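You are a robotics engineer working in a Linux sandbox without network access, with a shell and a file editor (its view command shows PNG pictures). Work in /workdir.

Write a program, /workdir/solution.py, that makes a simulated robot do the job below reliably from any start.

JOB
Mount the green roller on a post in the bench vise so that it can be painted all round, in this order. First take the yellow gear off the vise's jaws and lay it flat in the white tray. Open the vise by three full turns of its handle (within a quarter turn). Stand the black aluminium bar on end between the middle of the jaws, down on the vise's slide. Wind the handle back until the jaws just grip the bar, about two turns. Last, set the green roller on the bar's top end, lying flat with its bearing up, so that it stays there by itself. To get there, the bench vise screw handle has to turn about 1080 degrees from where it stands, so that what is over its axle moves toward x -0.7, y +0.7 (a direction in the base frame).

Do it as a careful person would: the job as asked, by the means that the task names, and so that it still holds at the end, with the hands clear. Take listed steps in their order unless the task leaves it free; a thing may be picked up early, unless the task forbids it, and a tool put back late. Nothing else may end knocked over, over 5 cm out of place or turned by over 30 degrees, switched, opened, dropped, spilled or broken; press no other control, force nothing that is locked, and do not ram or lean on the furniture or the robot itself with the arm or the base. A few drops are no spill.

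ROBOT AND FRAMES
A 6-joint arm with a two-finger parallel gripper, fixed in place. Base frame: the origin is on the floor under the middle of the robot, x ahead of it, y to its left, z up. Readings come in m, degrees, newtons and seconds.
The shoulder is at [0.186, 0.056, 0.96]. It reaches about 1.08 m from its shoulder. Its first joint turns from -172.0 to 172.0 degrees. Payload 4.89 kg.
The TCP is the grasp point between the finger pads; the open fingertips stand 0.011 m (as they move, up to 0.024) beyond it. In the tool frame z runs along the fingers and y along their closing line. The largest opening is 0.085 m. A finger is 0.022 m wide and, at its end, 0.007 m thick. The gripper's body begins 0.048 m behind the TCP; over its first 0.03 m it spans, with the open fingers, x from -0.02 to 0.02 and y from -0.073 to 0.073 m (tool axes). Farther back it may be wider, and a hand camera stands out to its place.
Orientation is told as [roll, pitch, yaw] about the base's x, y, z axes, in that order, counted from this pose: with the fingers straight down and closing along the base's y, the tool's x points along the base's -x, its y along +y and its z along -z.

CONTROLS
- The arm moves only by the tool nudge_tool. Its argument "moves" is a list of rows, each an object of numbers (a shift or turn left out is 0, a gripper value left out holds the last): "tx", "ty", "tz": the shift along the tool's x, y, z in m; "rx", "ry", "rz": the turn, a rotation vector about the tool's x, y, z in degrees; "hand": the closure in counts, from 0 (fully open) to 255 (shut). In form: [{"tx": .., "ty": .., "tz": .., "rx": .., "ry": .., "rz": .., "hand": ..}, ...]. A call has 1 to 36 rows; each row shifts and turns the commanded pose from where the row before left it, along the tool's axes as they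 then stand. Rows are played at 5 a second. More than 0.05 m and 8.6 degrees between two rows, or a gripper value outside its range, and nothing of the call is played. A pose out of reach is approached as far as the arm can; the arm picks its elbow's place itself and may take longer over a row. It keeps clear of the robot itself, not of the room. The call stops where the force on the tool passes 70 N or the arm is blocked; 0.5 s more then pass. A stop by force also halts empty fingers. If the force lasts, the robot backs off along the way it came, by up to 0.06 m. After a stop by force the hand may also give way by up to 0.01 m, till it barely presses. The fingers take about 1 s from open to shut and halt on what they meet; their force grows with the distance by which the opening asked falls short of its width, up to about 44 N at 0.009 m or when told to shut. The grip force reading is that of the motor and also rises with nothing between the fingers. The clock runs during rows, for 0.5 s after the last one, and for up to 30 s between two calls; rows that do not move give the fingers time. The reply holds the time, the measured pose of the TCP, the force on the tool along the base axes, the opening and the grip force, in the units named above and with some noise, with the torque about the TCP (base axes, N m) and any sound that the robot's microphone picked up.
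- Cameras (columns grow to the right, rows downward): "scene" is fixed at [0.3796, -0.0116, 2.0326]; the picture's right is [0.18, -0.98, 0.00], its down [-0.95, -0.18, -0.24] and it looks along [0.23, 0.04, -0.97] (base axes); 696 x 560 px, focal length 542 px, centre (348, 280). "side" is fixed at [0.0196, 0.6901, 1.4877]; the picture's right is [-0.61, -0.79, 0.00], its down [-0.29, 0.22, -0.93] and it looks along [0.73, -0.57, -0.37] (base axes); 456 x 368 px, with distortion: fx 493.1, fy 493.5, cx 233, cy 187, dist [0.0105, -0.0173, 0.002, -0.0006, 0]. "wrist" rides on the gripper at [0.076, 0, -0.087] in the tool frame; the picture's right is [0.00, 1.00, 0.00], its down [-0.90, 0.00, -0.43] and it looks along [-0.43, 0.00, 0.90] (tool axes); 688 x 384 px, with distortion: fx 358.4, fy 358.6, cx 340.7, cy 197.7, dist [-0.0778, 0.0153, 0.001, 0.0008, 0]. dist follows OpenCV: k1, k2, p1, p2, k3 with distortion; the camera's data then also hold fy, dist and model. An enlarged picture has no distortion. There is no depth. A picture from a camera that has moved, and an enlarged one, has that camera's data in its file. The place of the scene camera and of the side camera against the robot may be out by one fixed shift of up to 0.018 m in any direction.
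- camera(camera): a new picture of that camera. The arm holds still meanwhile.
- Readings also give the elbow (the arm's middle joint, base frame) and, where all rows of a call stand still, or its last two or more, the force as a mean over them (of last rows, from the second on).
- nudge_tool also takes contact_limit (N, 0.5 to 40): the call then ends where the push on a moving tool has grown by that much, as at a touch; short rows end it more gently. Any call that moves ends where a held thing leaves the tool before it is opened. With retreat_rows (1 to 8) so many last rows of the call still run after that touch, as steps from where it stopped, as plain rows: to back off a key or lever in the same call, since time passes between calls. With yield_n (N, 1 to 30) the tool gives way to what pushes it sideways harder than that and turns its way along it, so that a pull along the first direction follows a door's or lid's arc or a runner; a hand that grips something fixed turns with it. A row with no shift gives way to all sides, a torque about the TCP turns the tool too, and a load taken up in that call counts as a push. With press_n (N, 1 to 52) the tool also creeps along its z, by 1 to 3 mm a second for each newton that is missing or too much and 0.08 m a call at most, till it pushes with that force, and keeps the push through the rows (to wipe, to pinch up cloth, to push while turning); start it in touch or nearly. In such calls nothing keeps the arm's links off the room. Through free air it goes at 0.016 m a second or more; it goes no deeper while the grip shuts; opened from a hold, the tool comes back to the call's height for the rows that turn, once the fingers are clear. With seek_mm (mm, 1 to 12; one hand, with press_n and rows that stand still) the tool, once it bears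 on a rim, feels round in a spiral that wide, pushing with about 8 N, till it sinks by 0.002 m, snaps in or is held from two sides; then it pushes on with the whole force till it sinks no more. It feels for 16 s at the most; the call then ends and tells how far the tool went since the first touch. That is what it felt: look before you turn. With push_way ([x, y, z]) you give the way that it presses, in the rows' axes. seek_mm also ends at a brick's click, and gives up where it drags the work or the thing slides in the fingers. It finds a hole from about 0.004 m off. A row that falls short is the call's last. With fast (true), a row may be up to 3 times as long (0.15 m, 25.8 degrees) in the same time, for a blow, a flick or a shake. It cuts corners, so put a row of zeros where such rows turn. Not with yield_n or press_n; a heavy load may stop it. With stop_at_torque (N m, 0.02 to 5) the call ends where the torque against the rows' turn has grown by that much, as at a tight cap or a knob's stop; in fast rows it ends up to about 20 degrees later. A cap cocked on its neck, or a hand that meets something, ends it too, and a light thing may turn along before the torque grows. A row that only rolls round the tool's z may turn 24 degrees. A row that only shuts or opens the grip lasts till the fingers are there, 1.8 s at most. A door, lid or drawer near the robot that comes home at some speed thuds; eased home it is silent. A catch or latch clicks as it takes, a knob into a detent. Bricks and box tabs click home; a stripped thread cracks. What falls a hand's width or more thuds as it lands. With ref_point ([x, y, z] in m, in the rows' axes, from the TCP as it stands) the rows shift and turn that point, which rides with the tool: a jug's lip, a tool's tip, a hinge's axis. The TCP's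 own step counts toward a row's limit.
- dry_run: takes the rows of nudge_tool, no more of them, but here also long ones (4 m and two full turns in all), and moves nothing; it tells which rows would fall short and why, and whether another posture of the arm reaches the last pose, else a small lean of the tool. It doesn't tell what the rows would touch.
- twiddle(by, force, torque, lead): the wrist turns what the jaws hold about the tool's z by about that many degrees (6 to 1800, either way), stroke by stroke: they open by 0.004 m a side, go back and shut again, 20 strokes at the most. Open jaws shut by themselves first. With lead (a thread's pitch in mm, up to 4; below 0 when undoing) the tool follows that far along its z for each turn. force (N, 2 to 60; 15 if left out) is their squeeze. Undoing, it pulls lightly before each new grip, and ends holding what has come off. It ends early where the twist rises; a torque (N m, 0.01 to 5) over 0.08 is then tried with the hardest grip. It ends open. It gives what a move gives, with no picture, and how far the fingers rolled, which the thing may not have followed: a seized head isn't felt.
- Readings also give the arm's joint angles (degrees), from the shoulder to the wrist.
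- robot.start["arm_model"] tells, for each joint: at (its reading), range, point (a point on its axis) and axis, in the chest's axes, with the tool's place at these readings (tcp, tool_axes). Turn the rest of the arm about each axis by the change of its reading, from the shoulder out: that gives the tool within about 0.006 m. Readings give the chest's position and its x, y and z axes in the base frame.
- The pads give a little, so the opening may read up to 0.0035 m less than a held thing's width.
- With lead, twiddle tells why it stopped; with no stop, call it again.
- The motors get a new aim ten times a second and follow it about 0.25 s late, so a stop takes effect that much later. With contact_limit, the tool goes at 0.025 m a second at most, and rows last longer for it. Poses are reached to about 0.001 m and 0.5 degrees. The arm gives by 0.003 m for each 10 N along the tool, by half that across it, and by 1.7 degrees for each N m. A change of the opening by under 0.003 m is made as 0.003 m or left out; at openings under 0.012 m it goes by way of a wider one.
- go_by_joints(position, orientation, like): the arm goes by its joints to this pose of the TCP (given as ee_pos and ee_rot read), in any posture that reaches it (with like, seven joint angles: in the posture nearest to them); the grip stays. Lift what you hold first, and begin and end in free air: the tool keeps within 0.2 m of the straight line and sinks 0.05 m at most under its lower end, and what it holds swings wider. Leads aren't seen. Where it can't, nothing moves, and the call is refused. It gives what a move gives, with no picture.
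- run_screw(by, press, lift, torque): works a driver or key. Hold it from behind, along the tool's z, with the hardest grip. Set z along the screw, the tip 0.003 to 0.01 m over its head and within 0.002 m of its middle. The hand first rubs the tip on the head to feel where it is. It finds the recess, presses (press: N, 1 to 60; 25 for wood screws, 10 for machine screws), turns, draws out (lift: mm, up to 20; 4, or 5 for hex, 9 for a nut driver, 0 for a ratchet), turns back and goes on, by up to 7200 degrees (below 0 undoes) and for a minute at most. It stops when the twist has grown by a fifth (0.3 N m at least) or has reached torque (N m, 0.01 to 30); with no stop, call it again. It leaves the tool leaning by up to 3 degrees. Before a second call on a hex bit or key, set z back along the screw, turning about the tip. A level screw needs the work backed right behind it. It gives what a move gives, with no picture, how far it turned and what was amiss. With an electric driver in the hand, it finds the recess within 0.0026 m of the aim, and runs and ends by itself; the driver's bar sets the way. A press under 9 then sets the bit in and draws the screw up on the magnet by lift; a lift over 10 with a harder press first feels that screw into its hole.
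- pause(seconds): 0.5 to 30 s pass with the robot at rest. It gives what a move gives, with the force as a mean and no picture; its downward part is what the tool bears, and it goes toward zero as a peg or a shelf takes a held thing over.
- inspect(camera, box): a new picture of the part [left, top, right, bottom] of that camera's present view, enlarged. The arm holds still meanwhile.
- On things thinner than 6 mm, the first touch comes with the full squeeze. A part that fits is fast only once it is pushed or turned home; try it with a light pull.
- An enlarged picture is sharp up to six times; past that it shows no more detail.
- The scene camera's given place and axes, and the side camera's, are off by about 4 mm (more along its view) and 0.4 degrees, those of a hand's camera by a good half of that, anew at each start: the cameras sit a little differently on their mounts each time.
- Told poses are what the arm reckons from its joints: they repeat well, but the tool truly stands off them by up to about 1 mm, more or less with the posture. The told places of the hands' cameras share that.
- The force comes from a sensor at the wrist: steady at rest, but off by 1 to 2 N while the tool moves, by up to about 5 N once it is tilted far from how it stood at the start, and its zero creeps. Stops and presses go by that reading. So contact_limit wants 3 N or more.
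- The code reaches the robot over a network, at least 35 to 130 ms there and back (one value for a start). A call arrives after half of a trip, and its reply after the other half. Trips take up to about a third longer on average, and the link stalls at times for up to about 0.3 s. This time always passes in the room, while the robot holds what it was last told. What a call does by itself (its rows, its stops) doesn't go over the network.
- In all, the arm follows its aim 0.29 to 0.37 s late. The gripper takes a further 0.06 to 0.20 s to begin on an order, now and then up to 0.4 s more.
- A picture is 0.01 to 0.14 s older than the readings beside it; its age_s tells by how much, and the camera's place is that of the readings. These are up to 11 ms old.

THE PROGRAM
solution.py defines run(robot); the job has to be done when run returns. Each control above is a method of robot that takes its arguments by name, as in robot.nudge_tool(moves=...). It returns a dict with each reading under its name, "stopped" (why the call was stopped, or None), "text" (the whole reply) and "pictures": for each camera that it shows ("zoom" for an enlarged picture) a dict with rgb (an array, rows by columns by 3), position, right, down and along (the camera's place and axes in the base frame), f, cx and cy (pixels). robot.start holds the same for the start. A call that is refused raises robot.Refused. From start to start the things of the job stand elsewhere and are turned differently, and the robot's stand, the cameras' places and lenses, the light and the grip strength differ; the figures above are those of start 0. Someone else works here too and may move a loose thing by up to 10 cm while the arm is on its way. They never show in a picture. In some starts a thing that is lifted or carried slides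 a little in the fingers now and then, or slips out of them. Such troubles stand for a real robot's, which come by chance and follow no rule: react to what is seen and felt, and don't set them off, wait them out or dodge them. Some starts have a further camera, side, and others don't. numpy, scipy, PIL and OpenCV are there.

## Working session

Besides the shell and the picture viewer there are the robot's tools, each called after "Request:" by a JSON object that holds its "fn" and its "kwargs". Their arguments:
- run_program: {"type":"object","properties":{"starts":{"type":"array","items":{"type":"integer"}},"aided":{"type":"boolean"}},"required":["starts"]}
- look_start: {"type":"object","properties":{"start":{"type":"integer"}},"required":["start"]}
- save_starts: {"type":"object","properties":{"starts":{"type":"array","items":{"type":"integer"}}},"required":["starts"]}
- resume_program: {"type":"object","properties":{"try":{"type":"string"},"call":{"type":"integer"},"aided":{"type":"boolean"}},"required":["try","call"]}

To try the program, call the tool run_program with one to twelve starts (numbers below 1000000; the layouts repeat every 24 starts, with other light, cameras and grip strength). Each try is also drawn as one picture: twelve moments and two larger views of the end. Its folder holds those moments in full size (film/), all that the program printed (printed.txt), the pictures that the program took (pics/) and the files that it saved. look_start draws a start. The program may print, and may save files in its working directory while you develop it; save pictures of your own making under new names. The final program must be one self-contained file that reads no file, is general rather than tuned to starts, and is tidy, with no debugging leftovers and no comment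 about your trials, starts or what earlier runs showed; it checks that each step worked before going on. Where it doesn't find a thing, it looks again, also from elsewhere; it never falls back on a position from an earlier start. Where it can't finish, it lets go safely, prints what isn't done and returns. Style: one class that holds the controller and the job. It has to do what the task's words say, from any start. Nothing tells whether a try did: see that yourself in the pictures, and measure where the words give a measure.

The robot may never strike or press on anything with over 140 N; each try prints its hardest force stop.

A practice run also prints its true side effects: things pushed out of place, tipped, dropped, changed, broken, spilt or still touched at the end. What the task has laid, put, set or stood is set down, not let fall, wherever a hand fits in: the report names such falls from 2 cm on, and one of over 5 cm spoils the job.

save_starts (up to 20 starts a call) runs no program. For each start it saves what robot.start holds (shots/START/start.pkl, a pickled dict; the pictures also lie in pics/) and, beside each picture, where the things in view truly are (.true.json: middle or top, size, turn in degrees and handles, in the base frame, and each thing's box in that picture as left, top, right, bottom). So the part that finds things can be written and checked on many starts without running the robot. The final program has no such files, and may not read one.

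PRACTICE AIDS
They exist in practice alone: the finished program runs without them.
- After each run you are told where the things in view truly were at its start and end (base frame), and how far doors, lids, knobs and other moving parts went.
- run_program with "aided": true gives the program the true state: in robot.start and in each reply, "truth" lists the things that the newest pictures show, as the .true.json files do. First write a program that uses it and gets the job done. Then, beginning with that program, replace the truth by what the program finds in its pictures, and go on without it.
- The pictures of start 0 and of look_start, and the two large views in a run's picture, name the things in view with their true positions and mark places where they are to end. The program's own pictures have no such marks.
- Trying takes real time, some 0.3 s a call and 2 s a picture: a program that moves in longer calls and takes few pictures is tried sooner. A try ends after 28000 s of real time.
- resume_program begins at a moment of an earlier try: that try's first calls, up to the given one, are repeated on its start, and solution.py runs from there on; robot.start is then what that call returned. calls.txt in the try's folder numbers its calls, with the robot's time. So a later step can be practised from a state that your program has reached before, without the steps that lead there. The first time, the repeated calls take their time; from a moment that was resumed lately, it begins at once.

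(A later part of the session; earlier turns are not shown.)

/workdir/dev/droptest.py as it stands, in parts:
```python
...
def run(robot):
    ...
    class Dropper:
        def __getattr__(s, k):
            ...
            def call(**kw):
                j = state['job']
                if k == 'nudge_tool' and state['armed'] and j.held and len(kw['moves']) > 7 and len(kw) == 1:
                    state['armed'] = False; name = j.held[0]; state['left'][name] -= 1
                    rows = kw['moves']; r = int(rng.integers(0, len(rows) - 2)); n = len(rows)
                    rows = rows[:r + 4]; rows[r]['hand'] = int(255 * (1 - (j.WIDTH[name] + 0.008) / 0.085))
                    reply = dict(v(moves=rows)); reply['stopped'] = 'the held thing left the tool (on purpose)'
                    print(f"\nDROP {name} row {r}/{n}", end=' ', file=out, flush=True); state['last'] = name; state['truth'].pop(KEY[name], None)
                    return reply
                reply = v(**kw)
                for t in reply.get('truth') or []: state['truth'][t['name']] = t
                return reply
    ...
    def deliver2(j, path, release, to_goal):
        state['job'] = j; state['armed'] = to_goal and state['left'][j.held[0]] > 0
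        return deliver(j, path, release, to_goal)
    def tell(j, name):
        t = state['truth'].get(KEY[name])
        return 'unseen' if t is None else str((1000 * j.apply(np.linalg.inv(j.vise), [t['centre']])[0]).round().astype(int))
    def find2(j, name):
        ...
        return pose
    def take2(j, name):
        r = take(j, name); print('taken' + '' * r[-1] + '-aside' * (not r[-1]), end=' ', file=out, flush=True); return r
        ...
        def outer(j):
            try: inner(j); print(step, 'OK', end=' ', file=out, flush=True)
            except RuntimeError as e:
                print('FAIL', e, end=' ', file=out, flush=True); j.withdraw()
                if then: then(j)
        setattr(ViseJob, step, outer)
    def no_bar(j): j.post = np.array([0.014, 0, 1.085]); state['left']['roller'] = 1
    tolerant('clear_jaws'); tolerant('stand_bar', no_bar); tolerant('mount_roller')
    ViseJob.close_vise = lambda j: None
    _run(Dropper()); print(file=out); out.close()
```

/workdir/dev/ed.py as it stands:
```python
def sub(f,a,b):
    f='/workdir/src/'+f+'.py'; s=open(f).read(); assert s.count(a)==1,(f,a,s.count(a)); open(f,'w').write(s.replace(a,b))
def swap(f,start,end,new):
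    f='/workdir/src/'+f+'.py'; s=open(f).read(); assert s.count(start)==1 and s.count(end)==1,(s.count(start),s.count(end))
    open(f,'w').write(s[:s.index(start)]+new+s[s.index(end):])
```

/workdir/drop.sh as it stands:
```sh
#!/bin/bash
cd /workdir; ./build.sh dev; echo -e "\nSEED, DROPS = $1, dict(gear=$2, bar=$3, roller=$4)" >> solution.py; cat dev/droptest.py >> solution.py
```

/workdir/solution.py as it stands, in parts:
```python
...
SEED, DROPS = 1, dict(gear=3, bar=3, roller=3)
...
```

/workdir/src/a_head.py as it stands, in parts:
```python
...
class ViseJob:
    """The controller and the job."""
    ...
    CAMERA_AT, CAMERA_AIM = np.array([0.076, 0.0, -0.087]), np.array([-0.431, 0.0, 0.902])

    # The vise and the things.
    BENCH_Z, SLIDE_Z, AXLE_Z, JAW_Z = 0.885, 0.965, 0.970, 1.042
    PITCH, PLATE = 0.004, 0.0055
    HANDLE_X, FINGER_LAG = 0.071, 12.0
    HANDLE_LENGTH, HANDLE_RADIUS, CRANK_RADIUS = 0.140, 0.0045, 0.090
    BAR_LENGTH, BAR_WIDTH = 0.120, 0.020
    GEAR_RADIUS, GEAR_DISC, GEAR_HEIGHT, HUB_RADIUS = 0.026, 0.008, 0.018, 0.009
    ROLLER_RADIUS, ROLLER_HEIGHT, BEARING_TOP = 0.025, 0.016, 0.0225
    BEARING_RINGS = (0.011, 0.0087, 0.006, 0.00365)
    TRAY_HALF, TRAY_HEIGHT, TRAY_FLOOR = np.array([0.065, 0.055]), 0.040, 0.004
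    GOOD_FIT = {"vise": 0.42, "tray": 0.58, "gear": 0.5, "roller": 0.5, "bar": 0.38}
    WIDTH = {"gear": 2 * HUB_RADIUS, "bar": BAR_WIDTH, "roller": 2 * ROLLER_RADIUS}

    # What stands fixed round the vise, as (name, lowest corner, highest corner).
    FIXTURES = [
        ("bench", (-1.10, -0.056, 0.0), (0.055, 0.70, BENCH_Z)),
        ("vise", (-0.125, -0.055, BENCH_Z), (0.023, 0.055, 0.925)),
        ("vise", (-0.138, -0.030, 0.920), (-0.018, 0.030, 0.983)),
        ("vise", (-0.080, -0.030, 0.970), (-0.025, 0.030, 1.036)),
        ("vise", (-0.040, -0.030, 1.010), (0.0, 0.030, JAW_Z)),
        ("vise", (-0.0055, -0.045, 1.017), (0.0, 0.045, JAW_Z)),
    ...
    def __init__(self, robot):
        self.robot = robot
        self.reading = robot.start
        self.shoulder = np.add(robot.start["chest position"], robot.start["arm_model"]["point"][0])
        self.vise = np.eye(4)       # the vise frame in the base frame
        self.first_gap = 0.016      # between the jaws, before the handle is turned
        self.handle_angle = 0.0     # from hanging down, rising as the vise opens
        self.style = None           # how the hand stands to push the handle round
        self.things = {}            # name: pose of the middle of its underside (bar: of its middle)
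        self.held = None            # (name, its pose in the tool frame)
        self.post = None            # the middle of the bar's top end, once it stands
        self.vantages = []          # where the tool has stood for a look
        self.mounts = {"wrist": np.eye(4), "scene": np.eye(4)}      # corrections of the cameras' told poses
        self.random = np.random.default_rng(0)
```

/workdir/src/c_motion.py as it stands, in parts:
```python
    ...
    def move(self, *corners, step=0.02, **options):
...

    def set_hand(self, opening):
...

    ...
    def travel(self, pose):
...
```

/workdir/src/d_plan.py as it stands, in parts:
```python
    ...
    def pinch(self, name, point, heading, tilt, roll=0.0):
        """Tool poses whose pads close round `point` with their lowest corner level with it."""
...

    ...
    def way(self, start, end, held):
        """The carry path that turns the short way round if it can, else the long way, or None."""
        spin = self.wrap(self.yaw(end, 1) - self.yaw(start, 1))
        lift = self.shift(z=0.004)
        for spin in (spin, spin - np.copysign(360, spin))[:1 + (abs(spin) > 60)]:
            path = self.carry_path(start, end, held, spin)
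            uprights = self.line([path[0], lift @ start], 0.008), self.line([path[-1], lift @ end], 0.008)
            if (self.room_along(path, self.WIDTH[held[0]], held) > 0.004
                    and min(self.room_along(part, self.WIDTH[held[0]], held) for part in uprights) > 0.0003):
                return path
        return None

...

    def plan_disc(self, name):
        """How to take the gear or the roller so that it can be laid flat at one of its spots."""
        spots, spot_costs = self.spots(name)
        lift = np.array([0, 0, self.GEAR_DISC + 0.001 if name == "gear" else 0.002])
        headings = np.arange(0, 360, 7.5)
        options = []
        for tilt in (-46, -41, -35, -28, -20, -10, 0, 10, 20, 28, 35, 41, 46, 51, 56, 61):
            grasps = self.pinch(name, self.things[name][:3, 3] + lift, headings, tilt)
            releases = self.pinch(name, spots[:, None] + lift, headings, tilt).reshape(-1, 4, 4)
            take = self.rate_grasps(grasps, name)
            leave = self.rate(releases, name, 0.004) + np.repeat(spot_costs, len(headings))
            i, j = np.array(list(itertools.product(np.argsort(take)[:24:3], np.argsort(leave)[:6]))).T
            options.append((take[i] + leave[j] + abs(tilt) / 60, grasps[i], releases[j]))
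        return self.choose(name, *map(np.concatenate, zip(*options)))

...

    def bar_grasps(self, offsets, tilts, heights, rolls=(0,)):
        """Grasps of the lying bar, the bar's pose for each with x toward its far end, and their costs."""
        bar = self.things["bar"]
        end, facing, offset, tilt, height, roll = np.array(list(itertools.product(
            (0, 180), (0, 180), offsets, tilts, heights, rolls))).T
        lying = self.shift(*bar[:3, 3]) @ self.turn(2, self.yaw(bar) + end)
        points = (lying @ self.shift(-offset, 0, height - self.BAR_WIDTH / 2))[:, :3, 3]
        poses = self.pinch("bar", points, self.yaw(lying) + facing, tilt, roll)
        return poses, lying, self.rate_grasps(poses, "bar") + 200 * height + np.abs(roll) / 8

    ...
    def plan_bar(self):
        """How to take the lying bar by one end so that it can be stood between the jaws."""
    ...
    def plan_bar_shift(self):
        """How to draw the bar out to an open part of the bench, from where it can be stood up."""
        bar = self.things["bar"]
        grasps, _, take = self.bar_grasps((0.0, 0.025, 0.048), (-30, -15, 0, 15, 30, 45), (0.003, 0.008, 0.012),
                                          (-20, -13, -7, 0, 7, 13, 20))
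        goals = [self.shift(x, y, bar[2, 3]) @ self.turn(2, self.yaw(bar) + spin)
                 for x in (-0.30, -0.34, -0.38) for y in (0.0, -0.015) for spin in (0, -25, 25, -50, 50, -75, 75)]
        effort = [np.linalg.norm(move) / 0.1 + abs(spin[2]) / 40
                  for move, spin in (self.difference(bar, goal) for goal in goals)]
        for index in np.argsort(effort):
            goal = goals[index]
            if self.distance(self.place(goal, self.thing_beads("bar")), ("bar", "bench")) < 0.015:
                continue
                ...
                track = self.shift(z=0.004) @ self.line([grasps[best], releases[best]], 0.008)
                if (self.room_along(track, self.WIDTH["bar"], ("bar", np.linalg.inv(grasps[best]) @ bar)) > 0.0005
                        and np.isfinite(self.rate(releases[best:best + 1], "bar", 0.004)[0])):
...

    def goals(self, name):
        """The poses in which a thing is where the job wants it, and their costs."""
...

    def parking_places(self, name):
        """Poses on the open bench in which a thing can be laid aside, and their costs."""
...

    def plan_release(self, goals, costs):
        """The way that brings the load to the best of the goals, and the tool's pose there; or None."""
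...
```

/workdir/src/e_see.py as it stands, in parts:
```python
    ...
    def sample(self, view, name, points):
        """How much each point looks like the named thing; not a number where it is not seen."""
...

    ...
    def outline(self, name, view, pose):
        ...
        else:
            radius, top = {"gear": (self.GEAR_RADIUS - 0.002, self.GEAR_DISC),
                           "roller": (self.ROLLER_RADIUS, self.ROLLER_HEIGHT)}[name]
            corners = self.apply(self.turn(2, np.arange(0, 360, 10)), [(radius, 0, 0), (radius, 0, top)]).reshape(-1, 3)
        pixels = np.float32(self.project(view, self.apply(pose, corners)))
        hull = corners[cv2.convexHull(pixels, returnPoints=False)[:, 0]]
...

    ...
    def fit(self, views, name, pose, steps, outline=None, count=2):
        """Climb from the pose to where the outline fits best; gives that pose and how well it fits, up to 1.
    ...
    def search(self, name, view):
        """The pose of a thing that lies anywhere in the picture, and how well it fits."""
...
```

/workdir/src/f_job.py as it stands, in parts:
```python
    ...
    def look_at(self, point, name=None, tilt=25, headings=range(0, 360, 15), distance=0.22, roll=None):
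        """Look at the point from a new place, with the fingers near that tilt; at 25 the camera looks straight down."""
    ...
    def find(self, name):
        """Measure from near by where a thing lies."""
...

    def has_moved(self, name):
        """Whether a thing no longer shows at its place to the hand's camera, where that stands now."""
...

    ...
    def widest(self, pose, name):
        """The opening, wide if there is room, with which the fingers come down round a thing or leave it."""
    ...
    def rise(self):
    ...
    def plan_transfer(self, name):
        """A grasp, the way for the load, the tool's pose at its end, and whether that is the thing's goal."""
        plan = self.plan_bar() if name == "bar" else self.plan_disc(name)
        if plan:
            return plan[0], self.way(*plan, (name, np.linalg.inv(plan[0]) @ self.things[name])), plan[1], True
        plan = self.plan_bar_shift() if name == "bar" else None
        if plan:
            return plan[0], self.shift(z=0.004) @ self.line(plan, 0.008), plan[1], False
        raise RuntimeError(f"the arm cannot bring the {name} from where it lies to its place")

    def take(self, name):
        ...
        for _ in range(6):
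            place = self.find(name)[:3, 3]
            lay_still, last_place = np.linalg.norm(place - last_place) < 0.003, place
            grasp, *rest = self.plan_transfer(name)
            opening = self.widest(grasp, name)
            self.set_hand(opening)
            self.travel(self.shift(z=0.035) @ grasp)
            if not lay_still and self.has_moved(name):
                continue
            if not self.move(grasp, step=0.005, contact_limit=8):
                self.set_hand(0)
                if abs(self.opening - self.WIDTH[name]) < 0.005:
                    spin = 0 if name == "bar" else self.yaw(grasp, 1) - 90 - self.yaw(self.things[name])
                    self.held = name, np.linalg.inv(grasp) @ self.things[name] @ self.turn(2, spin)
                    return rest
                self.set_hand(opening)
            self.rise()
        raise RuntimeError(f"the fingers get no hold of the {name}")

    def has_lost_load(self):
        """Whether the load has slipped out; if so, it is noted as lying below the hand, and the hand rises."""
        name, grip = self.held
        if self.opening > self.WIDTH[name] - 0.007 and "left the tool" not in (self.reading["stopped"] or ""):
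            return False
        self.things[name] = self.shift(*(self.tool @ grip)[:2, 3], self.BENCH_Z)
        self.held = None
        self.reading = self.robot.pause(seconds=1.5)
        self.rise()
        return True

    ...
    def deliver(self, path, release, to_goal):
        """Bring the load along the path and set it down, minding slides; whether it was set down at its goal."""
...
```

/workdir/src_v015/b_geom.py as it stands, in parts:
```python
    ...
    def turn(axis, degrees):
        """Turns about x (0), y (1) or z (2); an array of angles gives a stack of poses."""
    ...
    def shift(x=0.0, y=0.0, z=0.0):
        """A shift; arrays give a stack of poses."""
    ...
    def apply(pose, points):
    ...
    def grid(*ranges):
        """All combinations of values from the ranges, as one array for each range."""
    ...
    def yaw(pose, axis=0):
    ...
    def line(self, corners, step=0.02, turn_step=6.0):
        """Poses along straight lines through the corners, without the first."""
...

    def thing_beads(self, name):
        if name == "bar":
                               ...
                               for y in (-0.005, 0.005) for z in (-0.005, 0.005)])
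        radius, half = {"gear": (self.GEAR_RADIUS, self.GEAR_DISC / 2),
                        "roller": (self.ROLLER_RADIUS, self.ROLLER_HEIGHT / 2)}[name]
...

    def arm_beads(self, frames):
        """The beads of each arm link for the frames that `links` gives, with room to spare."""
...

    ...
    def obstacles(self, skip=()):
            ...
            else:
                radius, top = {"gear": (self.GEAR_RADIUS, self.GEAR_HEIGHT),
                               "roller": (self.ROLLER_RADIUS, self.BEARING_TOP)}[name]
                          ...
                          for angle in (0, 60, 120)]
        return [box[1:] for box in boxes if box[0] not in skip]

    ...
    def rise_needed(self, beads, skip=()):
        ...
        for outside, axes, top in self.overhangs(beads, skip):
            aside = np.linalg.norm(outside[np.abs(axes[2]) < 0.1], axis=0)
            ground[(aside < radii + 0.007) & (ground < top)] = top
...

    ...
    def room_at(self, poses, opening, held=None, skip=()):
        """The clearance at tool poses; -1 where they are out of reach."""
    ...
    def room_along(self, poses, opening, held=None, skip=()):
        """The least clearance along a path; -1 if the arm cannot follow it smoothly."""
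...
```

View /workdir/v/a.png

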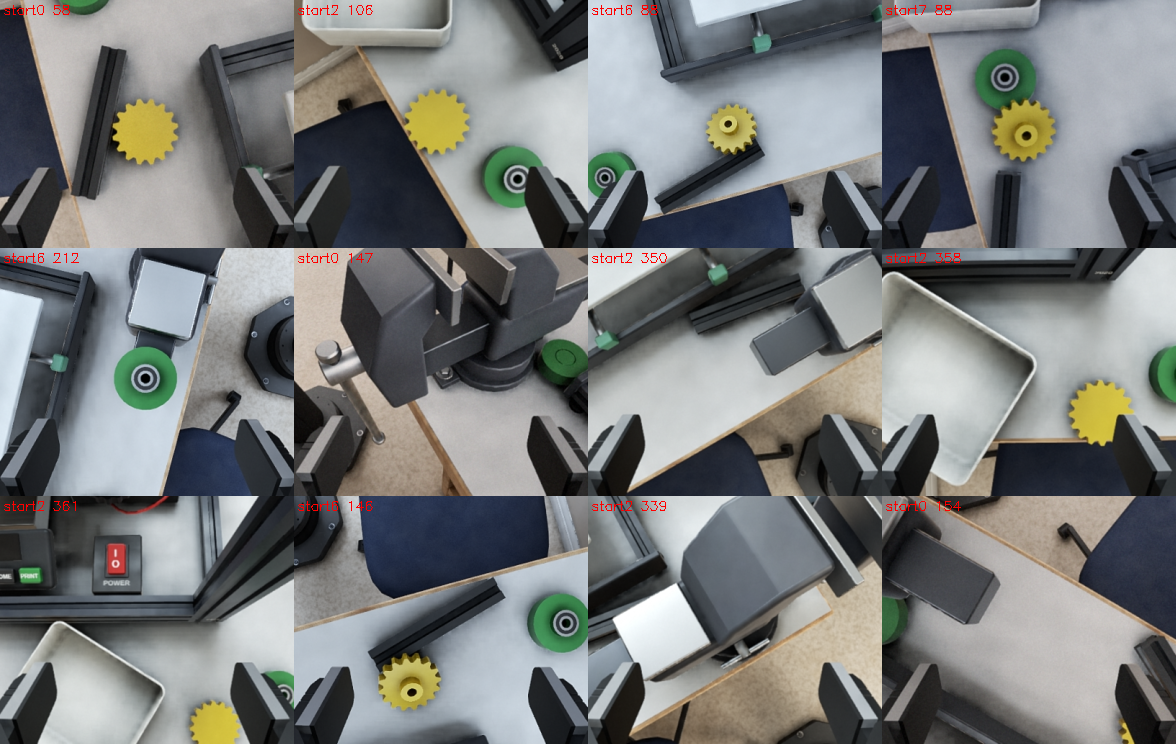

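```bash
cd /workdir && for r in 008_start1 008_start8 011_start12 011_start4 012_start12 012_start4; do echo "== $r"; grep -h -B3 -A3 "left the tool" runs/$r/log.txt | cut -c1-200 | head -9; done
```

```text
== 008_start1
   TRUTH gripped gear [0.0053 0.006  1.051 ] yaw 0 tilt 0  INHAND [ 0.0106 -0.0017  0.0241] [1.042, 1.06] | offcut [-0.2637  0.018   0.895 ] yaw -42 tilt 0  | roller [-0.4867  0.005   0.893 ] yaw 0 ti
[24.6] lifted | F [-0.9 -0.4  0.4] gap 0.0164 27.1 None
   TRUTH lifted gear [0.0043 0.007  1.062 ] yaw 0 tilt 0  INHAND [ 0.0105 -0.0012  0.0245] [1.053, 1.071] | offcut [-0.2637  0.018   0.895 ] yaw -42 tilt 0  | roller [-0.4867  0.005   0.893 ] yaw 0 ti
[30.5] carried | F [-0.2 -0.3  0.3] gap 0.0 21.7 stopped in row 26: the held thing left the tool; the commanded pose is now the measured one
   TRUTH carried gear [-0.4217  0.017   0.894 ] yaw 21 tilt 0  INHAND [ 0.0574 -0.0316  0.0244] [0.885, 0.903] | offcut [-0.2637  0.018   0.895 ] yaw -42 tilt 0  | roller [-0.4997  0.033   0.893 ] yaw
LOST time: 30.5
ee_pos: [0.7831, -0.6054, 0.9522]
--
joints allow a turn about the tool's z of: [170.0, -170.0]
== 008_start8
[124.9] down (array([-0.0004, -0.0013, -0.0001]), array([-0.1349,  0.0998,  0.197 ])) | F [-0.5 -0.2  0. ] gap 0.0444 0.0 None
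[126.6] shut (array([-0.0002, -0.001 , -0.0001]), array([ 0.1656, -0.1997,  0.1974])) | F [-0.4 -0.2  0.1] gap 0.0199 26.6 None
   TRUTH gripped gear [-0.5937  0.      0.898 ] yaw -62 tilt 0  | offcut [-0.3007 -0.002   0.895 ] yaw -175 tilt 0  INHAND [0.0406 0.0009 0.0246] [0.885, 0.905] | roller [-0.4867  0.005   0.893 ] yaw 
[128.2] lifted | F [-0.2 -0.3 -0.4] gap 0.0 21.4 stopped in row 4: the held thing left the tool; the commanded pose is now the measured one
   TRUTH lifted gear [-0.5937  0.      0.898 ] yaw -62 tilt 0  | offcut [-0.3017 -0.002   0.895 ] yaw -175 tilt 0  INHAND [0.0316 0.0001 0.0677] [0.885, 0.905] | roller [-0.4867  0.005   0.893 ] yaw 0
LOST time: 128.2
ee_pos: [0.5392, 0.6677, 0.9562]
--
joints allow a turn about the tool's z of: [220.0, -120.0]
== 011_start12
   TRUTH gripped gear [-0.6067  0.01    0.898 ] yaw 52 tilt 0  | offcut [0.0103 0.001  1.025 ] yaw -180 tilt 90  | roller [-0.4197  0.027   0.893 ] yaw 1 tilt 0  INHAND [-0.0015  0.0001  0.0163] [0.88
[233.8] lifted | F [ 0.1 -0.4 -0.1] gap 0.0497 30.6 None
   TRUTH lifted gear [-0.6067  0.01    0.898 ] yaw 52 tilt 0  | offcut [0.0103 0.001  1.025 ] yaw -180 tilt 90  | roller [-0.4197  0.027   0.904 ] yaw 1 tilt 1  INHAND [-0.0017 -0.0001  0.0164] [0.896
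[237.3] carried | F [-0.2  0.3 -0.3] gap 0.0044 1.0 stopped in row 14: the held thing left the tool; the commanded pose is now the measured one
   TRUTH carried gear [-0.6067  0.01    0.898 ] yaw 52 tilt 0  | offcut [0.0103 0.001  1.025 ] yaw -180 tilt 90  | roller [-0.2367  0.039   0.893 ] yaw 3 tilt 0  INHAND [-0.0568 -0.0315  0.1017] [0.88
LOST time: 237.3
ee_pos: [0.4677, -0.5069, 1.0027]
--
joints allow a turn about the tool's z of: [240.0, -110.0]
== 011_start4
   TRUTH gripped gear [-0.6976  0.0035  0.898 ] yaw 46 tilt 0  | offcut [-0.2762  0.0078  0.895 ] yaw -81 tilt 0  INHAND [0.0322 0.0002 0.0392] [0.885, 0.905] | roller [-0.4869  0.0049  0.893 ] yaw 0 
[103.9] lifted | F [-1.5 -0.5 -1.6] gap 0.0199 25.8 None
   TRUTH lifted gear [-0.6976  0.0035  0.898 ] yaw 46 tilt 0  | offcut [-0.2762  0.0078  0.962 ] yaw -82 tilt 0  INHAND [0.0326 0.0003 0.0393] [0.952, 0.972] | roller [-0.4869  0.0049  0.893 ] yaw 0 t
[106.1] carried | F [-0.4 -0.1 -0.3] gap 0.0 20.5 stopped in row 9: the held thing left the tool; the commanded pose is now the measured one
   TRUTH carried gear [-0.6976  0.0035  0.898 ] yaw 46 tilt 0  | offcut [-0.2302 -0.017   0.895 ] yaw -73 tilt 180  INHAND [-0.0017 -0.0197  0.122 ] [0.885, 0.905] | roller [-0.4869  0.0049  0.893 ] y
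LOST time: 106.1
ee_pos: [0.5941, -0.4938, 1.014]
--
joints allow a turn about the tool's z of: [40.0, -300.0]
== 012_start12
[15.4] shut (array([-0.,  0.,  0.]), array([ 0.1, -0.2,  0.1])) | F [-0.1  0.6  0.1] gap 0.0501 30.1 None
   TRUTH gripped gear [0.  0.  1.1] yaw 0 tilt 0  | offcut [-0.2  0.   0.9] yaw -34 tilt 0  | roller [-0.5  0.   0.9] yaw 0 tilt 0  INHAND [0. 0. 0.] [0.885, 0.901] | tray [-0.6  0.   0.9] yaw 90 tilt
E roller grip [ 0.7  0.7 14.   0.  50.1 30.1]
E   t 16.2 d 28 z 0.10 [  1.    0.  113.2   0.   31.2   1.6] stopped in row 2: the held thing left the tool; th
   TRUTH measure roller gear [0.  0.  1.1] yaw 0 tilt 0  | offcut [-0.2  0.   0.9] yaw -34 tilt 0  | roller [-0.5  0.   0.9] yaw 14 tilt 0  | tray [-0.6  0.   0.9] yaw 90 tilt 0  | handle [0.1 0.  0.9
[40.1] at view | F [-0.2 -0.1  0.6] gap 0.0852 0.0 None
   TRUTH measure roller gear [0.  0.  1.1] yaw 0 tilt 0  | offcut [-0.2  0.   0.9] yaw -34 tilt 0  | roller [-0.5  0.   0.9] yaw 14 tilt 0  | tray [-0.6  0.   0.9] yaw 90 tilt 0  | handle [0.1 0.  0.9
== 012_start4
[13.9] shut (array([ 0., -0., -0.]), array([ 0.1, -0.3,  0. ])) | F [ 0.   0.  -0.1] gap 0.0495 25.9 None
   TRUTH gripped gear [0.  0.  1.1] yaw 0 tilt 0  | offcut [-0.3  0.   0.9] yaw -81 tilt 0  | roller [-0.5  0.   0.9] yaw 0 tilt 0  INHAND [-0.  0.  0.] [0.885, 0.901] | tray [-0.7  0.   0.9] yaw -73 
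E roller grip [-1.4  0.1 16.   0.  49.5 26. ]
E   t 18.8 d 36 z 0.02 [-9.4 -0.7 34.9  0.  24.6  0.5] stopped in row 2: the held thing left the tool; th
   TRUTH measure roller gear [0.  0.  1.1] yaw 0 tilt 0  | offcut [-0.3  0.   0.9] yaw -81 tilt 0  | roller [-0.5  0.   0.9] yaw 5 tilt 0  | tray [-0.7  0.   0.9] yaw -73 tilt 0  | handle [0.1 0.  0.9
[40.2] at view | F [ 0.4  0.1 -0.4] gap 0.085 0.0 None
   TRUTH measure roller gear [0.  0.  1.1] yaw 0 tilt 0  | offcut [-0.3  0.   0.9] yaw -81 tilt 0  | roller [-0.5  0.   0.9] yaw 5 tilt 0  | tray [-0.7  0.   0.9] yaw -73 tilt 0  | handle [0.1 0.  0.9
--
   TRUTH gripped gear [0.  0.  1.1] yaw 0 tilt 0  | offcut [-0.3  0.   0.9] yaw -81 tilt 0  | roller [-0.5  0.   0.9] yaw 6 tilt 0  INHAND [-0.  0.  0.] [0.885, 0.901] | tray [-0.7  0.   0.9] yaw -73 
```

```bash
cd /workdir && cp -r src src_v018 && sed -i 's/self\.WIDTH\[\([a-z]*\)\]/self.width(\1)/g; s/self\.WIDTH\[held\[0\]\]/self.width(held[0])/g; s/self\.WIDTH\["bar"\]/self.BAR_WIDTH/g' src/*.py && python3 - <<'E'
import sys; sys.path.insert(0,'dev')
from ed import *
sub('a_head','''    WIDTH = {"gear": 2 * HUB_RADIUS, "bar": BAR_WIDTH, "roller": 2 * ROLLER_RADIUS}
''','')
sub('a_head','''        self.post = None ''','''        self.upset = set()          # the names of things that may no longer lie level
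        self.gear_on_hub = False    # whether the gear lies upside down
        self.post = None ''')
swap('b_geom','''        radius, half = {"gear": (self.GEAR_RADIUS, self.GEAR_DISC / 2),''','''    def arm_beads(self, frames):''','''        radius, low, high = self.disc(name)
        half = (high - low) / 2
        ring = self.apply(self.turn(2, np.arange(0, 360, 20)), [(radius - half, 0, low + half)])[:, 0]
        return np.c_[np.vstack([ring, (0, 0, half)]), np.full(len(ring) + 1, half)]

''')
sub('b_geom','''    def thing_beads(self, name):''','''    def disc(self, name):
        """The radius of the gear or the roller, and the heights of its rim's lower and upper edge."""
        if name == "roller":
            return self.ROLLER_RADIUS, 0.0, self.ROLLER_HEIGHT
        low = (self.GEAR_HEIGHT - self.GEAR_DISC) * self.gear_on_hub
        return self.GEAR_RADIUS, low, low + self.GEAR_DISC

    def width(self, name):
        """The width of a thing where it is gripped: the gear is taken by its hub, if that is on top."""
        if name == "bar":
            return self.BAR_WIDTH
        return 2 * (self.HUB_RADIUS if name == "gear" and not self.gear_on_hub else self.disc(name)[0])

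    def thing_beads(self, name):''')
swap('b_geom','''                radius, top = {"gear": (self.GEAR_RADIUS, self.GEAR_HEIGHT),''','''        return [box[1:] for box in boxes''','''                radius, _, top = self.disc(name)
                boxes += [(name, pose @ self.turn(2, angle), (-radius, -0.42 * radius, 0), (radius, 0.42 * radius, top))
                          for angle in (0, 45, 90, 135)]
                boxes.append((name, pose, (-0.01, -0.01, 0), (0.01, 0.01, self.BEARING_TOP)))
''')
sub('b_geom','''            aside = np.linalg.norm(outside[np.abs(axes[2]) < 0.1], axis=0)''','''            aside = np.linalg.norm(outside[np.abs(axes[2]) < 0.7], axis=0)''') if False else None
sub('e_see','''            radius, top = {"gear": (self.GEAR_RADIUS - 0.002, self.GEAR_DISC),
                           "roller": (self.ROLLER_RADIUS, self.ROLLER_HEIGHT)}[name]
            corners = self.apply(self.turn(2, np.arange(0, 360, 10)), [(radius, 0, 0), (radius, 0, top)]).reshape(-1, 3)
''','''            radius, *heights = self.disc(name)
            radius -= self.TOOTH_DEPTH / 2 * (name == "gear")
            corners = self.apply(self.turn(2, np.arange(0, 360, 10)), [(radius, 0, z) for z in heights]).reshape(-1, 3)
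''')
sub('a_head','''    GEAR_RADIUS, GEAR_DISC, GEAR_HEIGHT, HUB_RADIUS = 0.026, 0.008, 0.018, 0.009''','''    GEAR_RADIUS, GEAR_DISC, GEAR_HEIGHT, HUB_RADIUS, TOOTH_DEPTH = 0.026, 0.008, 0.018, 0.009, 0.004''')
# planning
sub('d_plan','''            uprights = self.line([path[0], lift @ start], 0.008), self.line([path[-1], lift @ end], 0.008)
            if (self.room_along(path, self.width(held[0]), held) > 0.004
                    and min(self.room_along(part, self.width(held[0]), held) for part in uprights) > 0.0003):
''','''            rise, fall = self.line([path[0], lift @ start], 0.008), self.line([path[-1], lift @ end], 0.008)
            if (self.room_along(path, opening, held) > 0.004 and self.room_along(fall, opening, held) > 0.0003
                    and self.room_along(rise, opening, held, tuple(self.things)) > 0.0003):
''')
sub('d_plan','''        lift = self.shift(z=0.004)
        for spin in''','''        lift, opening = self.shift(z=0.004), self.width(held[0])
        for spin in''')
sub('d_plan','''    def plan_disc(self, name):
        """How to take the gear or the roller so that it can be laid flat at one of its spots."""
        spots, spot_costs = self.spots(name)
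''','''    def plan_disc(self, name, spots, spot_costs):
        """How to take the gear or the roller so that it can be laid flat at one of the spots."""
''')
sub('d_plan','''            grasps = self.pinch(name, self.things[name][:3, 3] + lift, headings, tilt)
''','''            grasps = self.things[name] @ self.pinch(name, lift, headings, tilt)
''')
sub('d_plan','''    def bar_grasps(self''','''    def free_spots(self, name):
        """The most open places on the bench for the gear or the roller, and their costs."""
        poses, costs = (part[::24] for part in self.parking_places(name))
        best = np.argsort(costs)[:6]
        return poses[best, :3, 3], costs[best]

    def bar_grasps(self''')
sub('f_job','''        plan = self.plan_bar() if name == "bar" else self.plan_disc(name)
        if plan:
            return plan[0], self.way(*plan, (name, np.linalg.inv(plan[0]) @ self.things[name])), plan[1], True
        plan = self.plan_bar_shift() if name == "bar" else None
        if plan:
            return plan[0], self.shift(z=0.004) @ self.line(plan, 0.008), plan[1], False
        raise RuntimeError(f"the arm cannot bring the {name} from where it lies to its place")
''','''        direct = self.plan_bar() if name == "bar" else self.plan_disc(name, *self.spots(name))
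        plan = direct or (name in self.upset and name != "bar" and self.plan_disc(name, *self.free_spots(name)))
        if plan:
            grasp, release = plan
            return grasp, self.way(grasp, release, (name, np.linalg.inv(grasp) @ self.things[name])), release, bool(direct)
        plan = name == "bar" and self.plan_bar_shift()
        if plan:
            return plan[0], self.shift(z=0.004) @ self.line(plan, 0.008), plan[1], False
        raise RuntimeError(f"the arm cannot bring the {name} from where it lies to its place")
''')
sub('f_job','''    def has_moved(self, name):''','''    def measure_lie(self, name):
        """Note how a fallen disc lies, which may lean or be upside down, and where it has pushed its neighbours."""
        level = self.things[name]
        views = [self.look_at(level[:3, 3], name, 0, range(side, side + 61, 15)) for side in (0, 120, 240)]
        for other in {"bar", "roller"} - {name}:
            if np.linalg.norm((self.things[other] - level)[:3, 3]) < 0.12:
                del self.things[name]
                pose, quality = self.search(other, views[0])
                self.things[name] = level
                if quality > self.GOOD_FIT[other] and np.linalg.norm((self.things[other] - pose)[:3, 3]) < 0.06:
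                    self.things[other] = pose
        rim = self.fit(views, name, level @ self.shift(z=0.005), (0.003, 0.003, 0.005, 10, 10, 0))[0]
        rim = rim @ self.shift(z=self.disc(name)[1])
        middle = self.apply(rim, self.grid(*[np.arange(-0.006, 0.007, 0.0015)] * 2, [self.GEAR_HEIGHT]).T)
        shows_hole = np.nanmedian([np.ptp(self.sample(view, "bar", middle)) for view in views]) > 1
        if name == "gear":
            self.gear_on_hub = not shows_hole
        elif not shows_hole:
            raise RuntimeError("the roller lies upside down")
        pose = rim @ self.shift(z=-self.disc(name)[1])
        lies_level = pose[2, 2] > np.cos(np.radians(7)) and abs(pose[2, 3] - level[2, 3]) < 0.005
        self.things[name] = self.shift(*pose[:2, 3], level[2, 3]) if lies_level else pose

    def has_moved(self, name):''')
swap('f_job','''            place = self.find(name)[:3, 3]
''','''    def has_lost_load(self):''','''            place = self.find(name)[:3, 3]
            lay_still, last_place = np.linalg.norm(place - last_place) < 0.003, place
            if name in self.upset and name != "bar":
                self.measure_lie(name)
            grasp, *rest = self.plan_transfer(name)
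            opening = self.widest(grasp, name)
            self.set_hand(opening)
            self.travel(self.shift(z=0.035) @ grasp)
            if not lay_still and self.has_moved(name):
                continue
            self.move(grasp, step=0.005, contact_limit=8)
            if np.linalg.norm((self.tool - grasp)[:3, 3]) < 0.004:
                self.set_hand(0)
                if abs(self.opening - self.width(name)) < 0.005:
                    spin = 0 if name == "bar" else self.yaw(np.linalg.inv(self.things[name]) @ grasp, 1) - 90
                    self.held = name, np.linalg.inv(grasp) @ self.things[name] @ self.turn(2, spin)
                    self.upset.discard(name)
                    return rest
                self.set_hand(opening)
            self.upset.add(name)
            self.rise()
        raise RuntimeError(f"the fingers get no hold of the {name}")

''')
sub('f_job','''        self.held = None
        self.reading = self.robot.pause''','''        self.held = None
        self.upset.add(name)
        self.reading = self.robot.pause''')
E
grep -n "WIDTH\[" src/*.py; grep -n "def rise_needed" -A9 src/b_geom.py
python3 - <<'E'
s=open('/workdir/dev/droptest.py').read()
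s=s.replace("j.WIDTH[name]","j.width(name)")
s=s.replace("r = int(rng.integers(0, len(rows) - 2)); n = len(rows)","r = min(int(rng.choice(state['rows'])), len(rows) - 1); n = len(rows)")
s=s.replace("len(kw['moves']) > 7 and len(kw) == 1","len(kw['moves']) == state['count'] and len(kw) == 1")
s=s.replace("""        return deliver(j, path, release, to_goal)
""","""        if state['armed'] and j.held[0] == 'gear' and (j.tool @ j.held[1])[0, 3] < -0.1:
            j.move(path[0], step=0.012); back = j.shift(*(np.array([-0.2, 0.005, 1.01]) - (j.tool @ j.held[1])[:3, 3])) @ j.tool
            back[:3, :3] = release[:3, :3]
            if j.room_at(back[None], j.opening, j.held)[0] > 0.005:
                state['armed'] = False; j.travel(back); state['armed'] = True
                if j.has_lost_load(): return False
                path, release = j.plan_release(*j.goals('gear'))
        load = (path @ j.held[1])[1:37, :3, 3]; state['count'] = len(load)
        state['rows'] = np.flatnonzero((load[:, 0] < -0.24) & (load[:, 0] > -0.50) & (load[:, 2] < 1.0))
        state['armed'] = state['armed'] and len(state['rows']) > 0 and len(load) > 5
        return deliver(j, path, release, to_goal)
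""")
s=s.replace("[t['centre']])[0]).round().astype(int))","[t['centre']])[0]).round().astype(int)) + f\"t{t['tilt']}\"")
s=s.replace("    def take2(j, name):","""    lie = ViseJob.measure_lie
    def lie2(j, name):
        lie(j, name); p = j.things[name]
        print('lie', (1000 * (p @ j.shift(z=0.009))[:3, 3]).round().astype(int), f"t{np.degrees(np.arccos(np.clip(p[2, 2], -1, 1))):.0f}", 'HUBDOWN' * (j.gear_on_hub and name == 'gear'), 'vs', tell(j, name), end=' ', file=out, flush=True)
    ViseJob.measure_lie = lie2
    def take2(j, name):""")
s=s.replace("    ViseJob.close_vise = lambda j: None\n","    ViseJob.close_vise = lambda j: None\n    if not DROPS['bar'] + DROPS['roller']: ViseJob.open_vise = ViseJob.stand_bar = ViseJob.mount_roller = lambda j: None\n")
open('/workdir/dev/droptest.py','w').write(s)
E
./drop.sh 2 6 0 0
```

```text
245:    def rise_needed(self, beads, skip=()):
246-        """How far each set of beads must be raised to pass over what lies below or just beside it."""
247-        heights, radii = beads.reshape(-1, 4)[:, 2:].T
248-        ground = np.zeros(len(heights))
249-        for outside, axes, top in self.overhangs(beads, skip):
250-            aside = np.linalg.norm(outside[np.abs(axes[2]) < 0.1], axis=0)
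251-            ground[(aside < radii + 0.007) & (ground < top)] = top
252-        return (ground + radii - heights).reshape(beads.shape[:-1]).max(-1)
253-
254-    def clearance(self, joints, opening, held=None, skip=()):
```

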